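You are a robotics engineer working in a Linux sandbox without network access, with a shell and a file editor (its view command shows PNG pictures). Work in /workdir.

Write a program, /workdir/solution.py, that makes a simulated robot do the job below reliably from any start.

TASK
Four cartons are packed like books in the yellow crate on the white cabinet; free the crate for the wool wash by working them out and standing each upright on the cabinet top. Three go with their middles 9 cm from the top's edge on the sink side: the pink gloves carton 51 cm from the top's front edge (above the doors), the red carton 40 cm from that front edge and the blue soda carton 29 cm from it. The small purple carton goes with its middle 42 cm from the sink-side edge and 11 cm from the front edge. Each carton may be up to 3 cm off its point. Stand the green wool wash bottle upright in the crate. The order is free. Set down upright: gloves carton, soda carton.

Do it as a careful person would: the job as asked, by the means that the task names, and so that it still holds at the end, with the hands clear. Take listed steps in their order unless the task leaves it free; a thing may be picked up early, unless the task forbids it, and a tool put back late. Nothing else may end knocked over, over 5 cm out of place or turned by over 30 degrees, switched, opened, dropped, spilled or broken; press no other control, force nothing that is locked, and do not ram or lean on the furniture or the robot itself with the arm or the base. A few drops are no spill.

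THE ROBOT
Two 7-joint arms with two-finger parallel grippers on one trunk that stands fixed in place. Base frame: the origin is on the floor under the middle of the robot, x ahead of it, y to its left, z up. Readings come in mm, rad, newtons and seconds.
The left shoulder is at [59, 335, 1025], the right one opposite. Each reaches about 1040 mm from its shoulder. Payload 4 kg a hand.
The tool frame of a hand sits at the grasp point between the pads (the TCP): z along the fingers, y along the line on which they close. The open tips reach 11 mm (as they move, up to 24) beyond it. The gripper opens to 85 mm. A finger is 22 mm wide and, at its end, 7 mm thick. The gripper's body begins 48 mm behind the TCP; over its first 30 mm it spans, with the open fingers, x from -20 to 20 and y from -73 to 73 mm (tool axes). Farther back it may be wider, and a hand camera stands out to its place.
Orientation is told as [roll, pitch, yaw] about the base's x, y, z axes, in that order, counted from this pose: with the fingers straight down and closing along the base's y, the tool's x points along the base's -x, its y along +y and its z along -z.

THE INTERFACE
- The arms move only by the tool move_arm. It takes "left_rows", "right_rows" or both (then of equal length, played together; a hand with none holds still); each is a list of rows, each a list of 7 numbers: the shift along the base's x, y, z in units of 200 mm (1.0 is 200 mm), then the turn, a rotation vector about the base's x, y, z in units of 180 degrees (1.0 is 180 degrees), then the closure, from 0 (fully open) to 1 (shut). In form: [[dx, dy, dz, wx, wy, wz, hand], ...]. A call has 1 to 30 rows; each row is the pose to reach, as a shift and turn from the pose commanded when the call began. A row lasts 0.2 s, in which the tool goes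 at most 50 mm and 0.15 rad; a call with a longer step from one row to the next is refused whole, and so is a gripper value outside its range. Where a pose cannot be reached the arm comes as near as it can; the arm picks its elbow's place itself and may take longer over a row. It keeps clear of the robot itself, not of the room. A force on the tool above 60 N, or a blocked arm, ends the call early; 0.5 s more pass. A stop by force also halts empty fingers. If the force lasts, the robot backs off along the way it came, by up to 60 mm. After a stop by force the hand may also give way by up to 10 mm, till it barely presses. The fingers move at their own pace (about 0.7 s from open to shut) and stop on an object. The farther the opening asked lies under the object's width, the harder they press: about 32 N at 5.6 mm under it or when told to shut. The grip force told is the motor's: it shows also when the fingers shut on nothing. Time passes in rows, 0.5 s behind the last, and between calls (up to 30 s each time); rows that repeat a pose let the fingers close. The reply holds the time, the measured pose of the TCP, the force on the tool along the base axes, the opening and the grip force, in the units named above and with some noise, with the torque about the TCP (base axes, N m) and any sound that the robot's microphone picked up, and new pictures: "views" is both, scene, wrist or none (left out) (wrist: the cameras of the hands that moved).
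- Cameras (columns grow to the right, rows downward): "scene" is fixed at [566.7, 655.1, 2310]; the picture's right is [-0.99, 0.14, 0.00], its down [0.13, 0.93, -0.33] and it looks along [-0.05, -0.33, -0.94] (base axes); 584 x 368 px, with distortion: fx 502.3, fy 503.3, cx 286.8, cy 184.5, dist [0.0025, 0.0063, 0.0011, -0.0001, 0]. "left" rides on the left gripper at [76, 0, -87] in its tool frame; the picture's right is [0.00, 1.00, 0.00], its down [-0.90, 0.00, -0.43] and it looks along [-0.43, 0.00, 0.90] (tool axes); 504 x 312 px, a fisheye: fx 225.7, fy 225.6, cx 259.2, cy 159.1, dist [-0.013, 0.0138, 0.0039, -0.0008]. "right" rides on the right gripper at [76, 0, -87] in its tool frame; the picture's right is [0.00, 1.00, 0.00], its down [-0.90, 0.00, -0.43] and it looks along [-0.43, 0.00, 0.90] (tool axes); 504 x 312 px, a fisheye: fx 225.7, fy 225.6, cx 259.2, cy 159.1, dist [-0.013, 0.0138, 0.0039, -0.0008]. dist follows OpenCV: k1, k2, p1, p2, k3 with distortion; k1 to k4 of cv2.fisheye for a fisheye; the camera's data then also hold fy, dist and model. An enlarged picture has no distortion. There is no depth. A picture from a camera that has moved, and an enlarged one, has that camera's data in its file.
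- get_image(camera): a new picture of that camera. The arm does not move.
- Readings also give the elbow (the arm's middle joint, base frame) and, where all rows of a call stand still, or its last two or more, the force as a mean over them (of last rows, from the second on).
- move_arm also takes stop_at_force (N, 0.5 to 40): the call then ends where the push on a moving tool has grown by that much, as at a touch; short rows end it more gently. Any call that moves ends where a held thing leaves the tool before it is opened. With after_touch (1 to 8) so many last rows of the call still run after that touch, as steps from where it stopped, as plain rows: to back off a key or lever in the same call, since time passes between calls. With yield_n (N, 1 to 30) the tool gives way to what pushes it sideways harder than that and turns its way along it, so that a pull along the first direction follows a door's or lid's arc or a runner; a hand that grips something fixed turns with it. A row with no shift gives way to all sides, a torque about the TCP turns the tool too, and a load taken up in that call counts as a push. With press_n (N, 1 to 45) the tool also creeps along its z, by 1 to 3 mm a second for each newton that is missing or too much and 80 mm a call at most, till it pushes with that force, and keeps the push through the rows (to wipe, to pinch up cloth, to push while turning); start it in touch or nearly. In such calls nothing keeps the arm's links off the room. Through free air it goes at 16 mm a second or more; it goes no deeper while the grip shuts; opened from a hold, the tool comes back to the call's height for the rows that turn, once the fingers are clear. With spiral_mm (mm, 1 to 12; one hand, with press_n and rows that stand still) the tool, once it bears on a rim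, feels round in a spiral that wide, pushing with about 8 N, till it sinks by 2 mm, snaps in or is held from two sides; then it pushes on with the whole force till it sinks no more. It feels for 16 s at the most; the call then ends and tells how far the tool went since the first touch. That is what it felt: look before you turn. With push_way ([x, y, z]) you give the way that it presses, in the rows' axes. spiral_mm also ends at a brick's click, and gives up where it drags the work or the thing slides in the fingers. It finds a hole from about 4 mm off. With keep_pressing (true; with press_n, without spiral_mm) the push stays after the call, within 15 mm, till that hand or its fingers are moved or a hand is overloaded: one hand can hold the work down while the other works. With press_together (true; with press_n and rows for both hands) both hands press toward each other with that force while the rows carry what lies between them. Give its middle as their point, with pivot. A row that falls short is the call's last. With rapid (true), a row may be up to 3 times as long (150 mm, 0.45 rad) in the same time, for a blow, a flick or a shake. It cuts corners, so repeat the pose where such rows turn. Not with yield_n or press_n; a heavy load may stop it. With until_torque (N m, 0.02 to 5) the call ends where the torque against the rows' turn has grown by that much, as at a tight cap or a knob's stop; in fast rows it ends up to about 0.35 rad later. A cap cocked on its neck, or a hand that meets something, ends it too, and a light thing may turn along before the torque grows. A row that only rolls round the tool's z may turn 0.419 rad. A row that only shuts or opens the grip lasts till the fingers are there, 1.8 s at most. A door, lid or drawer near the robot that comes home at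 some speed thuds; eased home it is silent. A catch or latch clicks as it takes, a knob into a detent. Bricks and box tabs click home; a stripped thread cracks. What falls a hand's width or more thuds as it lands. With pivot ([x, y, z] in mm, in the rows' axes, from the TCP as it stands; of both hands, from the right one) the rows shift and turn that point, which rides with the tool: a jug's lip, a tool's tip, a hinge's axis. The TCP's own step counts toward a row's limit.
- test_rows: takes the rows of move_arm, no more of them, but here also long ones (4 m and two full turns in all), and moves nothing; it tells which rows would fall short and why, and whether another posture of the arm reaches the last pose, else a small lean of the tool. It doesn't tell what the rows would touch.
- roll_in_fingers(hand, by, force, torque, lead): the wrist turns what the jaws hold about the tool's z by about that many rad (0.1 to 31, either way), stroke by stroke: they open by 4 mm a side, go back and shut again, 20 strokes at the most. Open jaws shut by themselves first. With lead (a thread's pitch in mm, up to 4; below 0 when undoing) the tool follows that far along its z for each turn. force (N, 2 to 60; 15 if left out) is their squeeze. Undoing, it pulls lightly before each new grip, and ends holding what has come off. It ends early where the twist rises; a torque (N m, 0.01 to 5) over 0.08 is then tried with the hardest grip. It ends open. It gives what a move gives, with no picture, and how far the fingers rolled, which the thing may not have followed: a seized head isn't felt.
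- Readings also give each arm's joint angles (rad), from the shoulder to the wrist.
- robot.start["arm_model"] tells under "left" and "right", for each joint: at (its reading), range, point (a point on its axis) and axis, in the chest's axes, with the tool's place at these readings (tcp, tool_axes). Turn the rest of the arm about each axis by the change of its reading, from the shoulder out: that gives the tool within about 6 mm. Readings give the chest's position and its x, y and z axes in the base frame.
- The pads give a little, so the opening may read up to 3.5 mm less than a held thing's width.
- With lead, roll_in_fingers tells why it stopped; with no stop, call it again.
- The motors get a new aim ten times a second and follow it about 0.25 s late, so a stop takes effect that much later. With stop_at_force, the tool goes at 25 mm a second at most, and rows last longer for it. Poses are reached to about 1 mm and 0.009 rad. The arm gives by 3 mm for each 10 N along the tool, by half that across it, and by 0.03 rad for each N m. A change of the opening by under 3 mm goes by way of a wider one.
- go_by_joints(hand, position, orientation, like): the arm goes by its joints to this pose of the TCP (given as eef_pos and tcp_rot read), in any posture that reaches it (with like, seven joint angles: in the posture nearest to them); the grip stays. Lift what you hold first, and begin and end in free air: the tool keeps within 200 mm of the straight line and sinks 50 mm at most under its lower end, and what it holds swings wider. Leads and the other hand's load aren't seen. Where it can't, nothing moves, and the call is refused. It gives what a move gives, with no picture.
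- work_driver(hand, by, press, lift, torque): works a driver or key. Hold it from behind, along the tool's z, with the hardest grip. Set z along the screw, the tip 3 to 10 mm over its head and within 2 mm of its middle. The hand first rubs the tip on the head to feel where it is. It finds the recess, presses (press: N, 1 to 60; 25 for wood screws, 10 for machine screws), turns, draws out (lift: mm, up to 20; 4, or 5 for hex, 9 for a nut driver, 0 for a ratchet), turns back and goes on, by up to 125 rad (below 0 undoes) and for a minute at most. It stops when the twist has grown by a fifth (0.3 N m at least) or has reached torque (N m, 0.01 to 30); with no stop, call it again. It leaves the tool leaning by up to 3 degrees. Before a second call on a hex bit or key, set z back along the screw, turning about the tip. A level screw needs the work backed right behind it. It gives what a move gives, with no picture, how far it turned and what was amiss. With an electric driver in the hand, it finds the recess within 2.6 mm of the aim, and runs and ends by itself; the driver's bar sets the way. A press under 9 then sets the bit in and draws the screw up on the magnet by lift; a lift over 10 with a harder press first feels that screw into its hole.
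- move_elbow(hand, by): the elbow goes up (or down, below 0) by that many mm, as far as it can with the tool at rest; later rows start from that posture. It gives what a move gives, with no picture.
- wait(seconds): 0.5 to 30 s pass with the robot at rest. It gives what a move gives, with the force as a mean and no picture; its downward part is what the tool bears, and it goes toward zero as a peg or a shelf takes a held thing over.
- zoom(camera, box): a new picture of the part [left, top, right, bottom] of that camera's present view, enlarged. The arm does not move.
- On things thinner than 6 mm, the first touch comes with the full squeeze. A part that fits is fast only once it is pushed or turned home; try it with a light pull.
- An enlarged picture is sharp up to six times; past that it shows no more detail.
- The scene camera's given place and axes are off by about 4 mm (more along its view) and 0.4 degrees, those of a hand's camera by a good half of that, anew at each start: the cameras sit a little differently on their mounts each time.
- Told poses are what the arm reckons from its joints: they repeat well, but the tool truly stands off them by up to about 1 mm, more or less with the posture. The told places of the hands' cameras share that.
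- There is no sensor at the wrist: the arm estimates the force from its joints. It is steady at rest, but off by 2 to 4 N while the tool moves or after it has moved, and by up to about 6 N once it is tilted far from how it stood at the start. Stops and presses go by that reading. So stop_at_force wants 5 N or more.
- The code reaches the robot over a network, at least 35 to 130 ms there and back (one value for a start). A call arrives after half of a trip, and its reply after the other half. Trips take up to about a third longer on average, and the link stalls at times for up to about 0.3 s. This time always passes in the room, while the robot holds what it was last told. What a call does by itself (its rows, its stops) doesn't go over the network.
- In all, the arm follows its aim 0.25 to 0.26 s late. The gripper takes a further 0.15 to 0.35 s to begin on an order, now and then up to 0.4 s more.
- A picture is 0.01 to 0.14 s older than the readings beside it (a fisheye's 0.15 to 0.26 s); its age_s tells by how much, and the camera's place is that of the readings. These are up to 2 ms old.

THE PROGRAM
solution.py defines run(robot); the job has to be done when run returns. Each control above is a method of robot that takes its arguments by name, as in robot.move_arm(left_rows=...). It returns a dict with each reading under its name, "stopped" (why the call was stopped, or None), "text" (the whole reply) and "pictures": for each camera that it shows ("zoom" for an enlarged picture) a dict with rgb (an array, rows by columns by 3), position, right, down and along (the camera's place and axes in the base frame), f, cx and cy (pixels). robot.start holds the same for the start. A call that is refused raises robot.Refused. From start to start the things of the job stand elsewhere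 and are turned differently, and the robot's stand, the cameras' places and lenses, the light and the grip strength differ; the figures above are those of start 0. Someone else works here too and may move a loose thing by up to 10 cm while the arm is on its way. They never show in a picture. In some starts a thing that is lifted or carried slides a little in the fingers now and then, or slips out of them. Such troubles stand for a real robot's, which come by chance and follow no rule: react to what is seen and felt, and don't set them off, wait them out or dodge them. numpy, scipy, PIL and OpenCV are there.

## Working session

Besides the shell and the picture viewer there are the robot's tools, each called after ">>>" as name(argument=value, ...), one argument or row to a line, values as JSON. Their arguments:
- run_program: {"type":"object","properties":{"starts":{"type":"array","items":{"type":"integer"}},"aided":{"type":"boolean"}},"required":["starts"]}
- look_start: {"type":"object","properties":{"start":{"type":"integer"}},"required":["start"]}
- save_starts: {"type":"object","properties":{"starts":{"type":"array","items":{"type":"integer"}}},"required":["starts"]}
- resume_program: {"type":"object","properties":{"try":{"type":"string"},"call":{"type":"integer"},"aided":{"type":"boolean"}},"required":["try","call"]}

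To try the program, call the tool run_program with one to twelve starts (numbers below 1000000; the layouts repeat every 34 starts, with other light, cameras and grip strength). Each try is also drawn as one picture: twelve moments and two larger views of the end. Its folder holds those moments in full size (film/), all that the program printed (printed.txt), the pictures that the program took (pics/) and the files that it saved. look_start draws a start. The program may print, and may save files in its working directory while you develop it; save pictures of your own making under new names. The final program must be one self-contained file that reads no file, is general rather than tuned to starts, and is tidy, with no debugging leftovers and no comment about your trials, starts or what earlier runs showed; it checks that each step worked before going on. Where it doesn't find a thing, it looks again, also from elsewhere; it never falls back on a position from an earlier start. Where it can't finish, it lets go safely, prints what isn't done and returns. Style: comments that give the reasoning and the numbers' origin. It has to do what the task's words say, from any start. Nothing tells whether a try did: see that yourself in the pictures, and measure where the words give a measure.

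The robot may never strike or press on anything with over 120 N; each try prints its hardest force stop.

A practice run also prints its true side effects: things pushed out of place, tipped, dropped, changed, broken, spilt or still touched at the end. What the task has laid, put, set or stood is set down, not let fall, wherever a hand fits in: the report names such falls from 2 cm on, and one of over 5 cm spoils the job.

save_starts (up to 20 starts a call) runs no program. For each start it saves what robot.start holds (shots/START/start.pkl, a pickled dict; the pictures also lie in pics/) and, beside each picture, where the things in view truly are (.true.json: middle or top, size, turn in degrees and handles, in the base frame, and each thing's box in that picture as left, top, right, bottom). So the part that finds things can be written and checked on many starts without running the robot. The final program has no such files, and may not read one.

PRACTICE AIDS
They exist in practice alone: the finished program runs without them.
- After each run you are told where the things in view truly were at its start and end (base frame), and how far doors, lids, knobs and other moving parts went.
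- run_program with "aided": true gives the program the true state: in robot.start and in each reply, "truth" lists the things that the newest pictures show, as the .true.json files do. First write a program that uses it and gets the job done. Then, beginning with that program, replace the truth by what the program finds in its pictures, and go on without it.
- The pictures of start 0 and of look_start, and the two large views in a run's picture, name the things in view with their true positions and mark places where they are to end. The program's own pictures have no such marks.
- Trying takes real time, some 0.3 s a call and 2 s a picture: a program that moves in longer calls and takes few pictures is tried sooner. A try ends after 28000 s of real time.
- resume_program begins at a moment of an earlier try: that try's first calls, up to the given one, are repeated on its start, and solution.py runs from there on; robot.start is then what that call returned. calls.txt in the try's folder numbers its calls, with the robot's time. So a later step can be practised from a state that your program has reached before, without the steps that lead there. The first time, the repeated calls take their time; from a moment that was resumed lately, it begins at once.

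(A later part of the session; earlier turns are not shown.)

```bash
cd /workdir && cat src/a_model.py src/b_vision.py
```

```text
"""Empties the yellow crate onto the cabinet top and stands the wool wash in it.

The things are found by fitting their shapes to their colours in the pictures.
Grasps and paths are then searched in that model of the room, and each step is
checked by the finger gap, the force and a new picture. Lengths are in mm and
in the base frame, angles in degrees unless rad is written.
"""
import copy
import itertools

import cv2
import numpy as np
from scipy.sparse.csgraph import dijkstra
from scipy.spatial.transform import Rotation

# ------------------------------------------------------------------ the room
# Sizes of the furniture and of the things were measured in the cameras'
# pictures. Where each of them stands is found anew in every run.

TOP = 870.0                   # height of the cabinet top
TOP_SIZE = (600.0, 800.0)     # front edge to back, sink side to far side
FLOOR = 4.0                   # thickness of the crate's floor
RIM = 90.0                    # height of the crate

# The task's points: mm from the front edge, mm from the sink-side edge.
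GOALS = {"pink": (510, 90), "red": (400, 90), "blue": (290, 90), "purple": (110, 420)}
GOAL_TOLERANCE = 30.0

# Ranges of hue (degrees) and saturation after white balance. The least
# saturation is about half the paint's, so that outlines fall on mid-edge.
COLOURS = {
    "pink": ((315, 349), (0.17, 0.52)),
    "red": ((347, 372), (0.48, 1.0)),
    "blue": ((203, 236), (0.35, 1.0)),
    "purple": ((252, 300), (0.27, 1.0)),
    "green": ((82, 145), (0.17, 1.0)),
    "lemon": ((50, 72), (0.22, 0.62)),
    "yellow": ((36, 62), (0.62, 1.0)),
}

UP = np.array([0.0, 0.0, 1.0])


class Stuck(Exception):
    """A step cannot be done; the message says why."""


def about_z(degrees):
    """Rotation matrix, or matrices, about the vertical."""
    return Rotation.from_rotvec(np.radians(degrees)[..., None] * UP).as_matrix()


def wrap(degrees, period=360.0):
    """The equivalent angle nearest to zero."""
    return (degrees + period / 2) % period - period / 2


def slab(length, width, low, high, radius=0.0, x=0.0, y=0.0):
    """An upright box with rounded side edges: middle, half sizes, radius."""
    return (np.array([x, y, (low + high) / 2]),
            np.array([length, width, high - low]) / 2, radius)


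def disc(diameter, low, high, x=0.0, y=0.0):
    return slab(diameter, diameter, low, high, diameter / 2, x, y)


def block(x0, x1, y0, y1, low, high):
    return slab(x1 - x0, y1 - y0, low, high, 0.0, (x0 + x1) / 2, (y0 + y1) / 2)


def slab_distance(points, slabs):
    """Signed distance from points to the nearest of the slabs."""
    least = np.inf
    for middle, half, radius in slabs:
        x, y, z = np.moveaxis(np.abs(points - middle) - half + [radius, radius, 0], -1, 0)
        side = (np.hypot(np.maximum(x, 0), np.maximum(y, 0))
                + np.minimum(np.maximum(x, y), 0) - radius)
        least = np.minimum(least, np.hypot(np.maximum(side, 0), np.maximum(z, 0))
                           + np.minimum(np.maximum(side, z), 0))
    return least


class Thing:
    """A rigid shape made of slabs. Its frame sits in the middle of its foot, x along its length."""

    def __init__(self, name, slabs, colours=(), outline=None, white_end=False):
        self.name, self.slabs = name, slabs
        self.colours = colours               # of its body, then of its label and cap
        self.outline = outline or slabs      # the shape as a camera sees it
        self.white_end = white_end           # the end toward +x is a white panel of text
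        self.low = np.min([middle - half for middle, half, _ in slabs], axis=0)
        self.high = np.max([middle + half for middle, half, _ in slabs], axis=0)
        self.size = self.high - self.low
        self.place, self.turn = None, np.eye(3)
        self.skins = {}

    def at(self, place, turn):
        """The same thing in another pose."""
        other = copy.copy(self)
        other.place, other.turn = np.asarray(place, float), turn
        return other

    @property
    def middle(self):
        return self.place + self.turn[:, 2] * self.high[2] / 2

    @property
    def yaw(self):
        return np.degrees(np.arctan2(self.turn[1, 0], self.turn[0, 0]))

    @property
    def lean(self):
        return np.degrees(np.arccos(np.clip(self.turn[2, 2], -1, 1)))

    def distance(self, points, within=150.0):
        """Signed distance to the surface; only roughly beyond `within`, to save work."""
        local = (points - self.place) @ self.turn
        x, y, z = np.moveaxis(np.maximum(self.low - local, local - self.high), -1, 0)
        result = np.maximum(np.maximum(x, y), z)
        near = result < within
        if near.any():
            result[near] = slab_distance(local[near], self.slabs)
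        return result

    def skin(self, step):
        """Points on the outline about `step` apart, and their normals scaled by their area."""
        if step not in self.skins:
            count = np.maximum(np.round(self.size / step).astype(int), 2)
            cell = self.size / count
            cells = np.moveaxis(np.indices(count + 2), 0, -1)
            inside = slab_distance(self.low + (cells - 0.5) * cell, self.outline) < 0
            points, areas = [], []
            for axis, way in enumerate(np.eye(3)):
                faces = np.argwhere(np.diff(inside, axis=axis))
                points.append(self.low + (faces - 0.5 + way / 2) * cell)
                areas.append(np.full(len(faces), cell.prod() / cell[axis]))
            points, areas = np.vstack(points), np.concatenate(areas)
            normals = np.stack([slab_distance(points + way, self.outline)
                                - slab_distance(points - way, self.outline)
                                for way in np.eye(3)], axis=-1)
            normals /= np.linalg.norm(normals, axis=1, keepdims=True) + 1e-9
            points -= slab_distance(points, self.outline)[:, None] * normals
            # A staircase of cell faces has |nx| + |ny| + |nz| times the true area.
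            areas /= np.maximum(np.abs(normals).sum(axis=1), 1)
            keep = normals[:, 0] < (0.9 if self.white_end else 2)
            self.skins[step] = points[keep], (normals * areas[:, None])[keep]
        return self.skins[step]


def catalogue():
    """The loose things on the cabinet, by the names used in this program."""
    def carton(name, colour, length, width, height):
        return Thing(name, [slab(length, width, 0, height)], [colour], white_end=True)

    crate_walls = [slab(200, 260, 0, FLOOR),
                   slab(4, 260, 0, RIM, x=-98), slab(4, 260, 0, RIM, x=98),
                   slab(200, 4, 0, RIM, y=-128), slab(200, 4, 0, RIM, y=128)]
    return {
        "ammonia": Thing("ammonia bottle", [disc(86, 0, 255), disc(68, 0, 278), disc(48, 0, 295),
                                            disc(34, 0, 321)], ["lemon", "purple"]),
        "jug": Thing("bleach jug", [slab(178, 108, 0, 260, 45), slab(148, 84, 0, 300, 42),
                                    slab(108, 68, 0, 322, 34), disc(58, 0, 340),
                                    disc(46, 0, 368)], ["yellow", "red", "blue", "lemon"]),
        "crate": Thing("crate", crate_walls, ["yellow"], outline=[slab(200, 260, 0, RIM, 10)]),
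        # The wool wash's frame is on the axis of its cap, which has a wider collar.
        "bottle": Thing("wool wash bottle", [slab(112, 72, 0, 185, 30), slab(92, 60, 0, 205, 30),
                                             slab(74, 52, 0, 220, 26), slab(60, 50, 0, 234, 25),
                                             disc(48, 0, 250), disc(34, 0, 281)], ["green"]),
        "pink": carton("pink gloves carton", "pink", 100, 40, 180),
        "blue": carton("blue soda carton", "blue", 110, 55, 170),
        "purple": carton("purple carton", "purple", 90, 40, 140),
        "red": carton("red carton", "red", 120, 40, 150),
    }


def fixtures():
    """What is built in round the cabinet, from the top's front corner on the sink side."""
    return [Thing(name, slabs) for name, slabs in {
        "cabinet and sink": [block(-30, 630, -470, 800, -200, 0)],
        "wall": [block(625, 900, -700, 1200, -200, 1000)],
        "gas pipe": [disc(24, 0, 430, 605, 235), block(580, 630, 210, 260, 225, 265),
                     block(550, 630, -330, 250, 395, 455)],
        "switch": [block(608, 630, 450, 570, 190, 290)],
        "wall box": [block(458, 630, 100, 365, 483, 630)],
        "shelf": [block(380, 630, -500, 900, 730, 1000)],
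        "tap": [block(430, 630, -290, -90, 100, 240)],
        "partition": [block(-90, 630, -610, -455, -200, 250)],
    }.items()]


# -------------------------------------------------------------------- seeing

def ramp(values, zero, one):
    """0 at `zero`, 1 at `one`, straight between them and level beyond."""
    return np.clip((values - zero) / (one - zero), 0, 1)


def filled(mask):
    """The mask with its holes filled."""
    mask = mask.astype(np.uint8)
    rims = cv2.findContours(mask, cv2.RETR_EXTERNAL, cv2.CHAIN_APPROX_SIMPLE)[0]
    return cv2.drawContours(mask, rims, -1, 1, cv2.FILLED) > 0


class View:
    """One picture with its camera."""

    def __init__(self, picture):
        self.picture = picture
        self.eye = np.array(picture["position"], float)
        self.axes = np.array([picture[key] for key in ("right", "down", "along")], float).T
        rgb = picture["rgb"].astype(np.float32) / 255
        # Wall, top and sink are grey, so the greyish pixels show the colour cast.
        high, low = rgb.max(axis=2), rgb.min(axis=2)
        grey = rgb[(high > 0.27) & (high < 0.98) & (high - low < 0.22 * high)]
        if len(grey):
            rgb /= np.median(grey / grey.mean(axis=1, keepdims=True), axis=0)
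        self.hue, self.saturation, self.value = cv2.split(cv2.cvtColor(rgb, cv2.COLOR_RGB2HSV))
        self.masks = {
            colour: (((self.hue - first) % 360 <= last - first) & (self.saturation >= least)
                     & (self.saturation <= most) & (self.value > 0.12))
            for colour, ((first, last), (least, most)) in COLOURS.items()}
        # Closing takes in the seams of mixed colour between one thing and the next.
        self.coloured = filled(cv2.morphologyEx(self.mask(COLOURS).astype(np.uint8), cv2.MORPH_CLOSE,
                                                np.ones((5, 5), np.uint8)))

    def mask(self, colours):
        return np.any([self.masks[colour] for colour in colours], axis=0)

    def pixels(self, seen):
        """Columns and rows of points given in the camera's axes, by OpenCV's lens models."""
        p = self.picture
        x, y, z = np.moveaxis(seen, -1, 0)
        off_axis = np.hypot(x, y) + 1e-6
        k = [float(value) for value in p.get("dist", np.zeros(5))]
        if p.get("model") == "fisheye":
            r = np.arctan2(off_axis, z)
            terms = k[:4]
        else:
            r = np.minimum(off_axis / np.maximum(z, 1e-3), 2.0)
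            terms = [k[0], k[1], k[4]]
        scale = r * (1 + sum(term * (r * r) ** (i + 1) for i, term in enumerate(terms))) / off_axis
        return ((float(p["cx"]) + float(p["f"]) * scale * x).astype(np.float32),
                (float(p["cy"]) + float(p.get("fy", p["f"])) * scale * y).astype(np.float32))

    def hull(self, thing):
        """The pixels that a thing of known pose covers, with a margin."""
        seen = (thing.skin(12)[0] @ thing.turn.T + thing.place - self.eye) @ self.axes
        canvas = np.zeros(self.value.shape, np.uint8)
        if (seen[:, 2] > 10).sum() > 2:
            corners = np.stack(self.pixels(seen[seen[:, 2] > 10]), axis=-1).round().astype(np.int32)
            cv2.fillConvexPoly(canvas, cv2.convexHull(corners), 1)
        return cv2.dilate(canvas, np.ones((7, 7), np.uint8)) > 0


class Evidence:
    """What some views say about where one thing is, given the other things already found."""

    def __init__(self, thing, views, others=(), unhidden=False):
        self.thing, self.views, self.maps = thing, views, {}
        for view in views:
            # +1 on the thing's colour, print included, and -1 on plain background. The black
            # gripper says nothing, and other things say little, as they may stand in front.
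            votes = -ramp(view.value, 0.18, 0.32)
            votes[view.coloured] = -1.0 if unhidden else -0.12
            votes[view.mask(thing.colours)] = 0.3
            votes[filled(view.mask(thing.colours[:1]))] = 1.0
            for other in others:
                shared = set(other.colours) & set(thing.colours)
                if shared:
                    votes[view.hull(other) & view.mask(shared)] = 0.0
            self.maps[view, 0] = votes.astype(np.float32)

    def votes(self, view, places, turns, step):
        """For each pose and surface point: the vote there and the solid angle it covers."""
        points, normals = (part.astype(np.float32) for part in self.thing.skin(step))
        eyes = np.einsum("nji,nj->ni", turns, view.eye - places).astype(np.float32)
        seen = (points - eyes[:, None]) @ (turns.transpose(0, 2, 1) @ view.axes).astype(np.float32)
        facing = np.maximum(eyes @ normals.T - (points * normals).sum(axis=1), 0)
        ranges = np.einsum("nij,nij->ni", seen, seen) ** 0.5
        # The map is blurred to the spacing of the points, or their sum would be bumpy.
        blur = max(round(0.9 * step * view.picture["f"] / ranges.mean()) / 2, 0.5)
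        if (view, blur) not in self.maps:
            self.maps[view, blur] = cv2.GaussianBlur(self.maps[view, 0], (0, 0), blur)
        votes = cv2.remap(self.maps[view, blur], *view.pixels(seen), cv2.INTER_LINEAR)
        return votes, facing / np.maximum(ranges, 70) ** 3     # nothing comes nearer to a lens

    def agreement(self, places, turns, step):
        """The votes summed over the thing's silhouettes, for each of the poses."""
        total = np.zeros(len(places))
        for view, first in itertools.product(self.views, range(0, len(places), 1000)):
            part = slice(first, first + 1000)
            votes, angles = self.votes(view, places[part], turns[part], step)
            # An arm may hide the thing altogether, so one view's "no" is limited.
            total[part] += np.maximum((votes * angles).sum(axis=1), -0.4 * angles.sum(axis=1))
        return total

    def support(self, thing):
        """The largest share of its silhouette that shows its colour in one view, and the share
        of all clear votes that are against it."""
        most = shown = denied = 0.0
        for view in self.views:
            votes, angles = self.votes(view, thing.place[None], thing.turn[None], 5)
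            yes = (angles * (votes > 0.5)).sum()
            most, shown = max(most, yes / (angles.sum() + 1e-9)), shown + yes
            denied += (angles * (votes < -0.7)).sum()
        return most, denied / (shown + denied + 1e-9)

    def refine(self, thing, freedoms, step, rounds=16):
        """Pattern search for the pose that agrees best. Returns the agreement and the moved thing.

        Each freedom is a shift (mm) and a turn about the thing's middle (rad): the first stride.
        """
        pattern = np.array(list(itertools.product((0, -1, 1), repeat=len(freedoms))))
        pattern = pattern[np.abs(pattern).sum(axis=1) <= 2] @ np.array(freedoms, float)
        for _ in range(rounds):
            turns = Rotation.from_rotvec(pattern[:, 3:]).as_matrix() @ thing.turn
            places = thing.middle + pattern[:, :3] - turns[:, :, 2] * thing.high[2] / 2
            scores = self.agreement(places, turns, step)
            best = np.argmax(scores)
            thing = thing.at(places[best], turns[best])
            pattern *= 0.5 if best == 0 else 0.95
        return scores[best], thing

    def search(self, spots, turns, others=()):
        """The best fit near the given middles and orientations that leaves room for the others."""
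        thing = self.thing
        middles, turns = np.repeat(spots, len(turns), axis=0), np.tile(turns, (len(spots), 1, 1))
        places = middles - turns[:, :, 2] * thing.high[2] / 2
        scores = self.agreement(places, turns, 30)
        core = middles[:, None] + turns[:, None, :, 0] * np.array([[-0.3], [0], [0.3]]) * thing.size[0]
        for other in others:
            scores[other.distance(core).min(axis=1) < 3] = -np.inf
        fits = []
        for _ in range(4):
            best = np.argmax(scores)
            fits.append(self.refine(thing.at(places[best], turns[best]), on_a_level(10, 12), 12, 10))
            alike = np.abs(turns[:, :, 0] @ turns[best, :, 0]) > 0.8
            scores[alike & (np.linalg.norm(middles - middles[best], axis=1) < 45)] = -np.inf
        return self.refine(max(fits, key=lambda fit: fit[0])[1], on_a_level(3, 4), 6)


def on_a_level(shift, turn):
    """The freedoms of a thing that rests on the top."""
    return [[shift, 0, 0, 0, 0, 0], [0, shift, 0, 0, 0, 0], [0, 0, 0, 0, 0, np.radians(turn)]]


def grid(xs, ys, z):
    return np.array([(x, y, z) for x in xs for y in ys], float)


def find_top(views, crate):
    """The top's front corner on the sink side, its yaw, and how much of each of those edges shows.

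    All views are mapped onto the top's plane. There its rectangle, which holds the crate, is
    laid where the pictures turn darker outward along its front, sink-side and far edges.
    """
    cell = 2.0
    depth, width = (int(side / cell) for side in TOP_SIZE)
    offsets = np.moveaxis(np.indices((2 * depth, 2 * width)), 0, -1) * cell - TOP_SIZE
    plane = np.dstack([offsets + crate.place[:2], np.full(offsets.shape[:2], TOP)])
    steps = np.zeros((3, 2 * depth, 2 * width), np.float32)
    for view in views:
        where = view.pixels((plane - view.eye) @ view.axes)
        light = cv2.remap(np.log(view.value + 0.1), *where, cv2.INTER_LINEAR,
                          borderMode=cv2.BORDER_REPLICATE)
        plain = cv2.remap(ramp(view.saturation, 0.35, 0.25) * ramp(view.value, 0.2, 0.3),
                          *where, cv2.INTER_LINEAR)
        for step, (axis, inward) in zip(steps, ((0, 1), (1, 1), (1, -1))):
            smooth = cv2.GaussianBlur(light, (0, 0), sigmaX=(3, 0.7)[axis], sigmaY=(0.7, 3)[axis])
            rise = inward * np.gradient(smooth, axis=axis)
            step += np.tanh(rise / 0.06) * np.roll(plain, -4 * inward, axis)
    best = (-np.inf,)
    for yaw in np.arange(-10, 10.1, 0.25):
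        warp = cv2.getRotationMatrix2D((width, depth), -yaw, 1.0)
        front, sink, far = (cv2.warpAffine(step, warp, step.shape[::-1]) for step in steps)
        front, sink, far = front.cumsum(axis=1), sink.cumsum(axis=0), far.cumsum(axis=0)
        front = (front[:, width:] - front[:, :width])[:depth]
        sink, far = (sink[depth:] - sink[:depth])[:, :width], (far[depth:] - far[:depth])[:, width:]
        score = front + sink + 0.5 * far
        cell_of = np.unravel_index(np.argmax(score), score.shape)
        if score[cell_of] > best[0]:
            best = score[cell_of], offsets[cell_of], yaw, front[cell_of] / width, sink[cell_of] / depth
    _, offset, yaw, *shown = best
    turn = about_z(yaw)
    return np.append(crate.place[:2], TOP) + turn @ np.append(offset, 0), turn, min(shown)
```

```bash
cd /workdir && cat src/c_plan.py src/d_world.py t_plan.py lib.py
```

```text
# ------------------------------------------------------------------ planning
# A pose of a hand is [x, y, z, heading, tilt]. The fingers close level and across the heading.
# At tilt 0 they point down, at 90 along the heading, with the camera on the upper side.

WRIST, FOREARM, UPPER_ARM = 309.0, 314.0, 421.0     # lengths in the robot's arm model
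RISE = np.array([0.0, 0.0, 1.0, 0.0, 0.0])          # 1 mm up, as a change of pose
SWING = np.array([1.0, 1.0, 1.0, 2.5, 3.5])         # about how far the hand's parts move, per unit
ROOMY = 30.0      # more clearance than this brings nothing
SAG = 15.0        # kept free under a carried thing, as it may slide in the fingers


def tool_axes(poses):
    heading, tilt = np.moveaxis(np.radians(np.asarray(poses)[..., 3:]), -1, 0)
    ahead = np.stack([np.cos(heading), np.sin(heading), 0 * heading], axis=-1)
    sin, cos = np.sin(tilt)[..., None], np.cos(tilt)[..., None]
    return np.stack([cos * ahead + sin * UP, np.cross(ahead, UP), sin * ahead - cos * UP], axis=-1)


def tip_reach(gap):
    """How far the fingertips stand beyond the TCP; they swing forward as they close."""
    return float(np.interp(gap, [0, 40, 60, 85], [24, 22.3, 20, 11]))


def hand_balls(gap):
    """Balls that cover the hand, as rows of x, y, z (tool axes) and radius."""
    tip, pad = tip_reach(gap), gap / 2
    finger = [(x, pad + 3.5, tip - 4, 4) for x in (-7, 7)]
    finger += [(x, pad + 6.5, tip - z, 6.5) for x in (-4.5, 4.5) for z in (13, 22, 31)]
    finger += [(0, pad + 16, tip - 50, 14), (0, pad / 2 + 37, tip / 2 - 56, 14),
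               (0, pad / 3 + 46, -75, 14), (0, 25, -70, 23), (55, 24, -153, 22)]
    body = [(0, 0, -70, 23), (-36, 0, -100, 26), (52, 0, -110, 18), (80, 0, -100, 24),
            (0, 0, -115, 38), (0, 0, -150, 42)] + [(0, 0, z, 48) for z in (-190, -230, -270, -WRIST)]
    return np.array(finger + [(x, -y, z, r) for x, y, z, r in finger] + body, float)


def probe_points(thing):
    """Points that stand for a thing in a clearance test: its foot closely, the rest sparsely."""
    _, half, radius = thing.slabs[0]
    foot = grid(*(np.linspace(-side, side, int(side / 6) + 1) for side in half[:2]), 0.0)
    core = np.clip(foot, radius - half, half - radius) * [1, 1, 0]
    beyond = np.linalg.norm(foot - core, axis=1, keepdims=True)
    foot = core + (foot - core) * np.minimum(1, radius / (beyond + 1e-9))
    return np.vstack([foot, thing.skin(45)[0]]) @ thing.turn.T + thing.place


class Balls:
    """An obstacle made of balls: the other arm."""

    def __init__(self, middles, radii):
        self.middles, self.radii = middles, radii

    def distance(self, points, within):
        least = within
        for middle, radius in zip(self.middles, self.radii):
            least = np.minimum(least, np.linalg.norm(points - middle, axis=-1) - radius)
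        return least


class Reach:
    """The shape of one arm, with a given opening and load, among given obstacles."""

    def __init__(self, shoulder, gap, obstacles=(), load=None):
        self.shoulder, self.obstacles = shoulder, obstacles
        self.load = np.zeros((0, 3)) if load is None else load     # points in tool axes
        self.hand = np.vstack([hand_balls(gap), np.pad(self.load, ((0, 0), (0, 1)))])

    def shape(self, poses):
        """Middles and radii of the balls, and how many mm of reach are to spare."""
        axes = tool_axes(poses)
        wrist = poses[:, :3] - WRIST * axes[:, :, 2]
        span = np.linalg.norm(wrist - self.shoulder, axis=1, keepdims=True)
        along = (wrist - self.shoulder) / span
        upward = UP - along * along[:, 2:]
        upward /= np.linalg.norm(upward, axis=1, keepdims=True) + 1e-9
        run = (span ** 2 + UPPER_ARM ** 2 - FOREARM ** 2) / (2 * span)
        bend = np.sqrt(np.maximum(UPPER_ARM ** 2 - run ** 2, 0))
        forearm = self.shoulder + run * along + bend * upward - wrist
        # The elbow is taken to be up. The arm may swing it aside, so the balls grow toward it.
        parts = np.linspace(0.2, 1, 5)
        middles = np.hstack([poses[:, None, :3] + self.hand[:, :3] @ axes.transpose(0, 2, 1),
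                             wrist[:, None] + parts[:, None] * forearm[:, None]])
        radii = np.hstack([np.tile(self.hand[:, 3], (len(poses), 1)), 48 + 0.3 * bend * parts])
        # Limits: the stretched and the folded elbow, and the wrist's bend of 2 rad.
        wrist_bend = np.arccos(np.clip(-(forearm * axes[:, :, 2]).sum(axis=1) / FOREARM, -1, 1))
        spare = np.min([728 - span[:, 0], span[:, 0] - 270, (1.98 - wrist_bend) * 150], axis=0)
        return middles, radii, spare

    def room(self, poses):
        """For each pose the least clearance (-1 out of reach) and the reach to spare."""
        middles, radii, spare = self.shape(poses)
        least = np.where(spare < 0, -1.0, ROOMY)
        for obstacle in self.obstacles:
            least = np.minimum(least, (obstacle.distance(middles, radii + ROOMY) - radii).min(axis=1))
        return least, spare

    def price(self, poses, need):
        """The cost of a mm of travel at each pose: more where it is tight or a load is high."""
        clear, spare = self.room(poses)
        price = 1 + ((ROOMY - clear) / 7) ** 2 + 3 * ramp(spare, 25, 0)
        if len(self.load):
            price += np.maximum(poses[:, 2] + self.load[:, 0].mean() - TOP - 150, 0) / 150
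        return np.where(clear < need, np.inf, price)

    def path_costs(self, paths, need):
        """Costs of paths with equally many corners, sampled every 12 mm or closer."""
        total = np.zeros(len(paths))
        for starts, ends in zip(paths.transpose(1, 0, 2), paths.transpose(1, 0, 2)[1:]):
            lengths = np.linalg.norm((ends - starts) * SWING, axis=1)
            poses = np.linspace(starts, ends, int(lengths.max() / 12) + 2)
            total += self.price(poses.reshape(-1, 5), need).reshape(len(poses), -1).mean(axis=0) \
                * (lengths + 1)
        return total

    def route(self, start, goal):
        """Corners of a cheap, clear path between two poses, or None.

        A roadmap of random poses is searched; its edges are tested only as paths ask for them.
        """
        ends = np.array([start, goal])
        need = min(10.0, self.room(ends)[0].min() - 0.5)
        straight = self.path_costs(ends[None], need)[0]
        if straight < 1.3 * (np.linalg.norm((goal - start) * SWING) + 1):
            return ends
        # A load keeps its tilt unless the goal asks for another; an empty hand may lean.
        spread = np.array([130, 150, 0, 30, 0 if len(self.load) else 15])
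        random = np.random.default_rng(0)
        nodes = np.vstack([
            ends, *(np.linspace(start, goal, 6) + rise * RISE for rise in (0, 40, 80, 130, 190)),
            np.linspace(start, goal, 400) + random.normal(0, 0.4, (400, 5)) * spread
            + random.uniform(-1, 1, (400, 1)) * np.maximum(abs(goal - start) * RISE, 60 * RISE),
            random.uniform(ends.min(axis=0) - spread, ends.max(axis=0) + spread + 200 * RISE, (500, 5))])
        prices = self.price(nodes, need)
        nodes, prices = nodes[np.isfinite(prices)], prices[np.isfinite(prices)]
        if len(nodes) < 2 or not np.array_equal(nodes[:2], ends):
            return None
        lengths = np.linalg.norm((nodes[:, None] - nodes) * SWING, axis=-1) + 1
        near = lengths <= np.sort(lengths, axis=1)[:, min(18, len(nodes) - 1), None]
        costs = np.where(near | near.T, lengths * (prices[:, None] + prices) / 2, 0)
        tested = np.zeros_like(near)
        while True:
            before = dijkstra(costs, indices=0, return_predecessors=True)[1]
            if before[1] < 0:
                return None
            path = [1]
            while path[0]:
                path.insert(0, before[path[0]])
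            edges = np.array([edge for edge in zip(path, path[1:]) if not tested[edge]])
            if not len(edges):
                return self.smooth(nodes[path], need, spread, random)
            a, b = edges.T
            costs[a, b] = costs[b, a] = np.nan_to_num(self.path_costs(nodes[edges], need), posinf=0)
            tested[a, b] = tested[b, a] = True

    def smooth(self, path, need, spread, random):
        """Drops corners that aren't needed and moves the others to where the path is cheaper."""
        for size in (0.25, 0.15, 0.08):
            index = 1
            while index < len(path) - 1:
                trials = np.tile(path[index - 1:index + 2], (14, 1, 1))
                trials[1, 1] = trials[0, ::2].mean(axis=0)
                trials[2:, 1] += random.normal(0, size, (12, 5)) * (spread + 100 * RISE)
                costs = self.path_costs(trials, need)
                if costs[1] < 1.03 * costs.min():
                    path = np.delete(path, index, axis=0)
                else:
                    path[index] = trials[np.argmin(costs), 1]
                    index += 1
        return path


# ------------------------------------------------------------ grasps and plans

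CAP, CAP_HEIGHT = 34.0, 31.0     # the wool wash's cap above its collar: width and height


def grip_width(thing):
    return thing.size[1] if thing.white_end else CAP


def open_width(thing):
    """The opening on the way in: room for the cameras' error, yet slim among the neighbours."""
    return grip_width(thing) + (20 if thing.white_end else 30)


def grasp_pose(thing, heading, tilt, depth):
    """The pose that has the pads over the thing's middle and their lowest corner `depth` under its top."""
    tip, sin, cos = tip_reach(grip_width(thing)), np.sin(np.radians(tilt)), np.cos(np.radians(tilt))
    top = thing.place + thing.turn[:, 2] * thing.high[2]
    # The part of a pad that bears lies round a point 14 mm from the tip; a pad is 22 mm wide.
    x, y, _ = top - (tip - 14) * sin * about_z(heading)[:, 0]
    return np.array([x, y, top[2] - depth + tip * cos + 11 * sin, heading, tilt])


def full_depth(thing, tilt):
    """How deep the fingers go: till a carton nears their inner links, or they near the collar."""
    if not thing.white_end:
        return CAP_HEIGHT - 2.5
    return min(40.0, 49 * np.cos(np.radians(tilt)) - 9 * np.sin(np.radians(tilt)))


def in_tool(pose, points):
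    return (points - pose[:3]) @ tool_axes(pose)


def carried(thing, grasp, pose):
    """Where a thing taken at one pose of the hand is at another."""
    turn = tool_axes(pose) @ tool_axes(grasp).T
    return thing.at(pose[:3] + turn @ (thing.place - grasp[:3]), turn @ thing.turn)


def tightness(clear, spare):
    """A cost for a pose at which the hand works; infinite where it would touch or can't reach."""
    return np.where(clear > 2, 400 / (np.maximum(clear, 0) + 4), np.inf) + 12 * ramp(spare, 40, 0)


class Plan:
    """One way to move a thing: the arm, its grasp, and the pose in which it lets go."""

    def __init__(self, cost, side, grasp, depth, release, clear):
        self.cost, self.side, self.grasp, self.depth = cost, side, grasp, depth
        self.release, self.clear = release, clear


class World:
    """Where everything is thought to be, and what the arms could do there."""

    def __init__(self, shoulders):
        self.shoulders = shoulders
        self.things = catalogue()
        self.corner, self.turn = None, None
        # The robot's own camera mast, and the beam that carries its arms.
        self.fixed = [Thing("robot", [disc(80, 0, 1900), block(-100, 130, -470, 470, 0, 900)])
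                      .at(np.zeros(3), np.eye(3))]

    def set_top(self, corner, turn):
        self.corner, self.turn = corner, turn
        self.fixed = self.fixed[:1] + [fixture.at(corner, turn) for fixture in fixtures()]

    def on_top(self, from_front, from_sink):
        return self.corner + self.turn @ [from_front, from_sink, 0.0]

    def others(self, key):
        return [thing for name, thing in self.things.items() if name != key and thing.place is not None]

    def obstacles(self, key=None, shut_crate=False):
        """All but one thing. To a load in transit the crate is a solid block."""
        found = self.fixed + self.others(key)
        if shut_crate:
            found = [Thing(thing.name, thing.outline).at(thing.place, thing.turn) for thing in found]
        return found

    def in_crate(self, point):
        crate = self.things["crate"]
        return bool(np.all(np.abs((point - crate.place) @ crate.turn)[:2] < crate.high[:2]))

    def floor_at(self, point):
        return TOP + FLOOR * self.in_crate(point)

    def miss(self, key):
        """How far a carton's middle is from its point."""
        return np.linalg.norm((self.things[key].middle - self.on_top(*GOALS[key]))[:2])

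    def bearing(self, side, point):
        x, y = (point - self.shoulders[side])[:2]
        return np.degrees(np.arctan2(y, x))

    def free_depth(self, key, side, heading, tilt, gap, thing=None):
        """The deepest grasp whose fingers stay clear of the neighbours, and that clearance."""
        thing = thing or self.things[key]
        depths = np.arange(full_depth(thing, tilt), 11, -1.0)
        poses = grasp_pose(thing, heading, tilt, 0) - depths[:, None] * RISE
        # The tips reach further once they have closed, so both openings are tried.
        clear = np.min([Reach(self.shoulders[side], width, self.obstacles(key)).room(poses)[0]
                        for width in (gap, grip_width(thing))], axis=0)
        index = np.argmax(clear > 3.5)
        return depths[index], clear[index]

    def grasps(self, key):
        """Ways to take an upright thing, the best first: cost, side, pose, depth."""
        thing, found = self.things[key], []
        for side, shoulder in self.shoulders.items():
            bearing = self.bearing(side, thing.place)
            if thing.white_end:
                ways = itertools.product([bearing + wrap(thing.yaw - bearing, 180)], range(0, 60, 5))
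            else:
                ways = itertools.product(bearing + np.arange(-40, 41, 10), range(30, 91, 10))
            poses = np.array([grasp_pose(thing, *way, 0) for way in ways])
            arm = Reach(shoulder, open_width(thing), self.obstacles(key))
            # The hand is judged just above the top, as the neighbours only limit its depth.
            costs = tightness(*arm.room(poses + 15 * RISE)) + 0.06 * np.abs(poses[:, 3] - bearing)
            costs += 0.15 * np.abs(poses[:, 4] - (10 if thing.white_end else 60))
            for index in np.argsort(costs)[:12]:
                heading, tilt = poses[index, 3:]
                if np.isfinite(costs[index]):
                    depth, clear = self.free_depth(key, side, heading, tilt, open_width(thing))
                    if clear > 3.5:
                        found.append((costs[index] - 0.3 * depth, side, poses[index] - depth * RISE, depth))
        return sorted(found, key=lambda way: way[0])

    def plans(self, key, spots, spot_costs, liked_heading=None):
        """Ways to stand a thing on one of the spots, the best for each grasp, the cheapest first."""
        thing, found = self.things[key], []
        floors = np.array([self.floor_at(spot) for spot in spots])
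        for cost, side, grasp, depth in self.grasps(key):
            bearing = self.bearing(side, spots[np.argmin(spot_costs)])
            headings = bearing + np.arange(-40, 81, 10) * -np.sign(self.shoulders[side][1])
            liked = bearing if liked_heading is None else liked_heading
            poses = np.array([[*(np.append(spot[:2], floor)
                                 + about_z(heading - grasp[3]) @ (grasp[:3] - thing.place)), heading, grasp[4]]
                              for spot, floor in zip(spots, floors) for heading in headings])
            # The load's foot is raised, so that what it is to stand on doesn't count as in the way.
            points = probe_points(thing)
            points[:, 2] = np.maximum(points[:, 2], thing.place[2] + ROOMY + FLOOR)
            arm = Reach(self.shoulders[side], grip_width(thing) + 14, self.obstacles(key),
                        in_tool(grasp, points))
            clear, spare = np.min([arm.room(poses + rise * RISE) for rise in (0, 45)], axis=0)
            costs = (tightness(clear, spare) + np.repeat(spot_costs, len(headings))
                     + (0.06 if liked_heading is None else 0.3) * np.abs(poses[:, 3] - liked))
            best = np.argmin(costs)
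            if np.isfinite(costs[best]):
                found.append(Plan(cost + costs[best], side, grasp, depth, poses[best], clear[best]))
        return sorted(found, key=lambda plan: plan.cost)

    def plans_to_goal(self, key):
        if key == "bottle":
            offsets = grid((-20, 0, 20), (-30, 0, 30), 0)
            return self.plans(key, self.things["crate"].place + offsets, np.linalg.norm(offsets, axis=1) / 10)
        # Up to half of the tolerance may be spent on room; the rest is for the measuring error.
        offsets = np.array([[0, 0, 0]] + [size * about_z(angle)[:, 0] for size, step in ((7, 90), (14, 45))
                                          for angle in np.arange(0.0, 360, step)])
        # The points in the row are closer together than the cartons are long, so the two nearer
        # ones stand askew like parked cars, which also leaves room for the fingers between them.
        askew = 65 + np.degrees(np.arcsin(self.turn[1, 0])) if key in ("red", "blue") else None
        return self.plans(key, self.on_top(*GOALS[key]) + offsets,
                          np.linalg.norm(offsets, axis=1) ** 2 / 25, askew)

    def plans_to_make_way(self):
        """Ways to stand the wool wash close by, but well back from the cartons' row."""
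        bottle = self.things["bottle"]
        spots = np.array([self.on_top(x, y) for x in range(380, 561, 20) for y in range(240, 321, 20)])
        from_sink = (spots - self.corner) @ self.turn[:, 1]
        return self.plans("bottle", spots, np.linalg.norm(spots - bottle.place, axis=1) / 25
                          + 8 * ramp(from_sink, 280, 230))

    def bottle_in_the_way(self, keys):
        """Whether the wool wash costs one of these cartons the room it needs at its point."""
        trial = copy.copy(self)
        trial.things = dict(self.things)
        for key in keys:
            plans = trial.plans_to_goal(key)
            if plans:
                plan = plans[0]
                trial.things[key] = carried(trial.things[key], plan.grasp, plan.release)
                arm = Reach(self.shoulders[plan.side], grip_width(trial.things[key]) + 14,
                            [self.things["bottle"]], in_tool(plan.release, probe_points(trial.things[key])))
                if arm.room(plan.release + np.outer([0, 45], RISE))[0].min() > 15:
                    continue
            return True
        return False

    def carry_route(self, key, side, grasp, release, other_arm):
        """A path that lifts straight out, travels clear of everything and ends over the release."""
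        thing = self.things[key]
        points = probe_points(thing)
        points[:, 2] -= SAG * (points[:, 2] < thing.place[2] + 1)
        arm = Reach(self.shoulders[side], grip_width(thing),
                    self.obstacles(key, shut_crate=True) + [other_arm], in_tool(grasp, points))
        ends = []
        for pose in (grasp, release):
            poses = pose + np.arange(25, 260, 4)[:, None] * RISE
            clear = arm.room(poses)[0]
            ends.append(poses[np.argmax(clear >= min(14, clear.max()))])
        return arm.route(*ends) if arm.room(np.array(ends))[0].min() > 4 else None


import lib,sys,time; globals().update(lib.load('d'))
from data import *
from t_survey import true_pose
SH={'left':np.array([59,335,1025.]),'right':np.array([59,-335,1025.])}
far=Balls(np.array([[0,0,-1000.]]),[1])
def world(s):
    W=World(SH); W.set_top(np.append(corner(s),TOP),np.eye(3))
    for k,t in layout(s).items(): p,y=true_pose(k,t); W.things[k]=W.things[k].at(p,about_z(wrap(y,180)))
    return W
def do(W,k,plans,out):
    for i,p in enumerate(plans[:4]):
        r=W.carry_route(k,p.side,p.grasp,p.release,far)
        if r is not None: break
    else: out.append(f'{k} FAIL({len(plans)})'); return
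    th=W.things[k]; pts=probe_points(th); arm=Reach(SH[p.side],grip_width(th),W.obstacles(k,True),in_tool(p.grasp,pts))
    P=np.vstack([np.linspace(a,b,20) for a,b in zip(r,r[1:])]); mc=arm.room(P)[0].min(); W.things[k]=carried(th,p.grasp,p.release)
    out.append('%s%s %s t%d a%d>%d d%d c%d/%d m%d h%d v%d'%(k[:3],'*'*i,p.side[0],p.grasp[4],p.grasp[3],p.release[3],p.depth,p.clear,mc,W.miss(k) if k in GOALS else 0,(r[:,2]-p.grasp[2]).max(),(r[:,1]-W.corner[1]).min()))
if __name__=='__main__':
  for s in eval(sys.argv[1]):
    W=world(s); t0=time.time(); out=[]
    if W.bottle_in_the_way(['pink','blue','red']): do(W,'bottle',W.plans_to_make_way(),out)
    for k in ['pink','blue','red','purple','bottle']: do(W,k,W.plans_to_goal(k),out)
    print(s,'%ds'%(time.time()-t0),'|'.join(out),flush=True)
import glob
def load(last='z'):
    g={}
    exec(compile(''.join(open(f).read() for f in sorted(glob.glob('/workdir/src/*.py')) if f.split('/')[-1][0]<=last),'sol','exec'),g); return g
```

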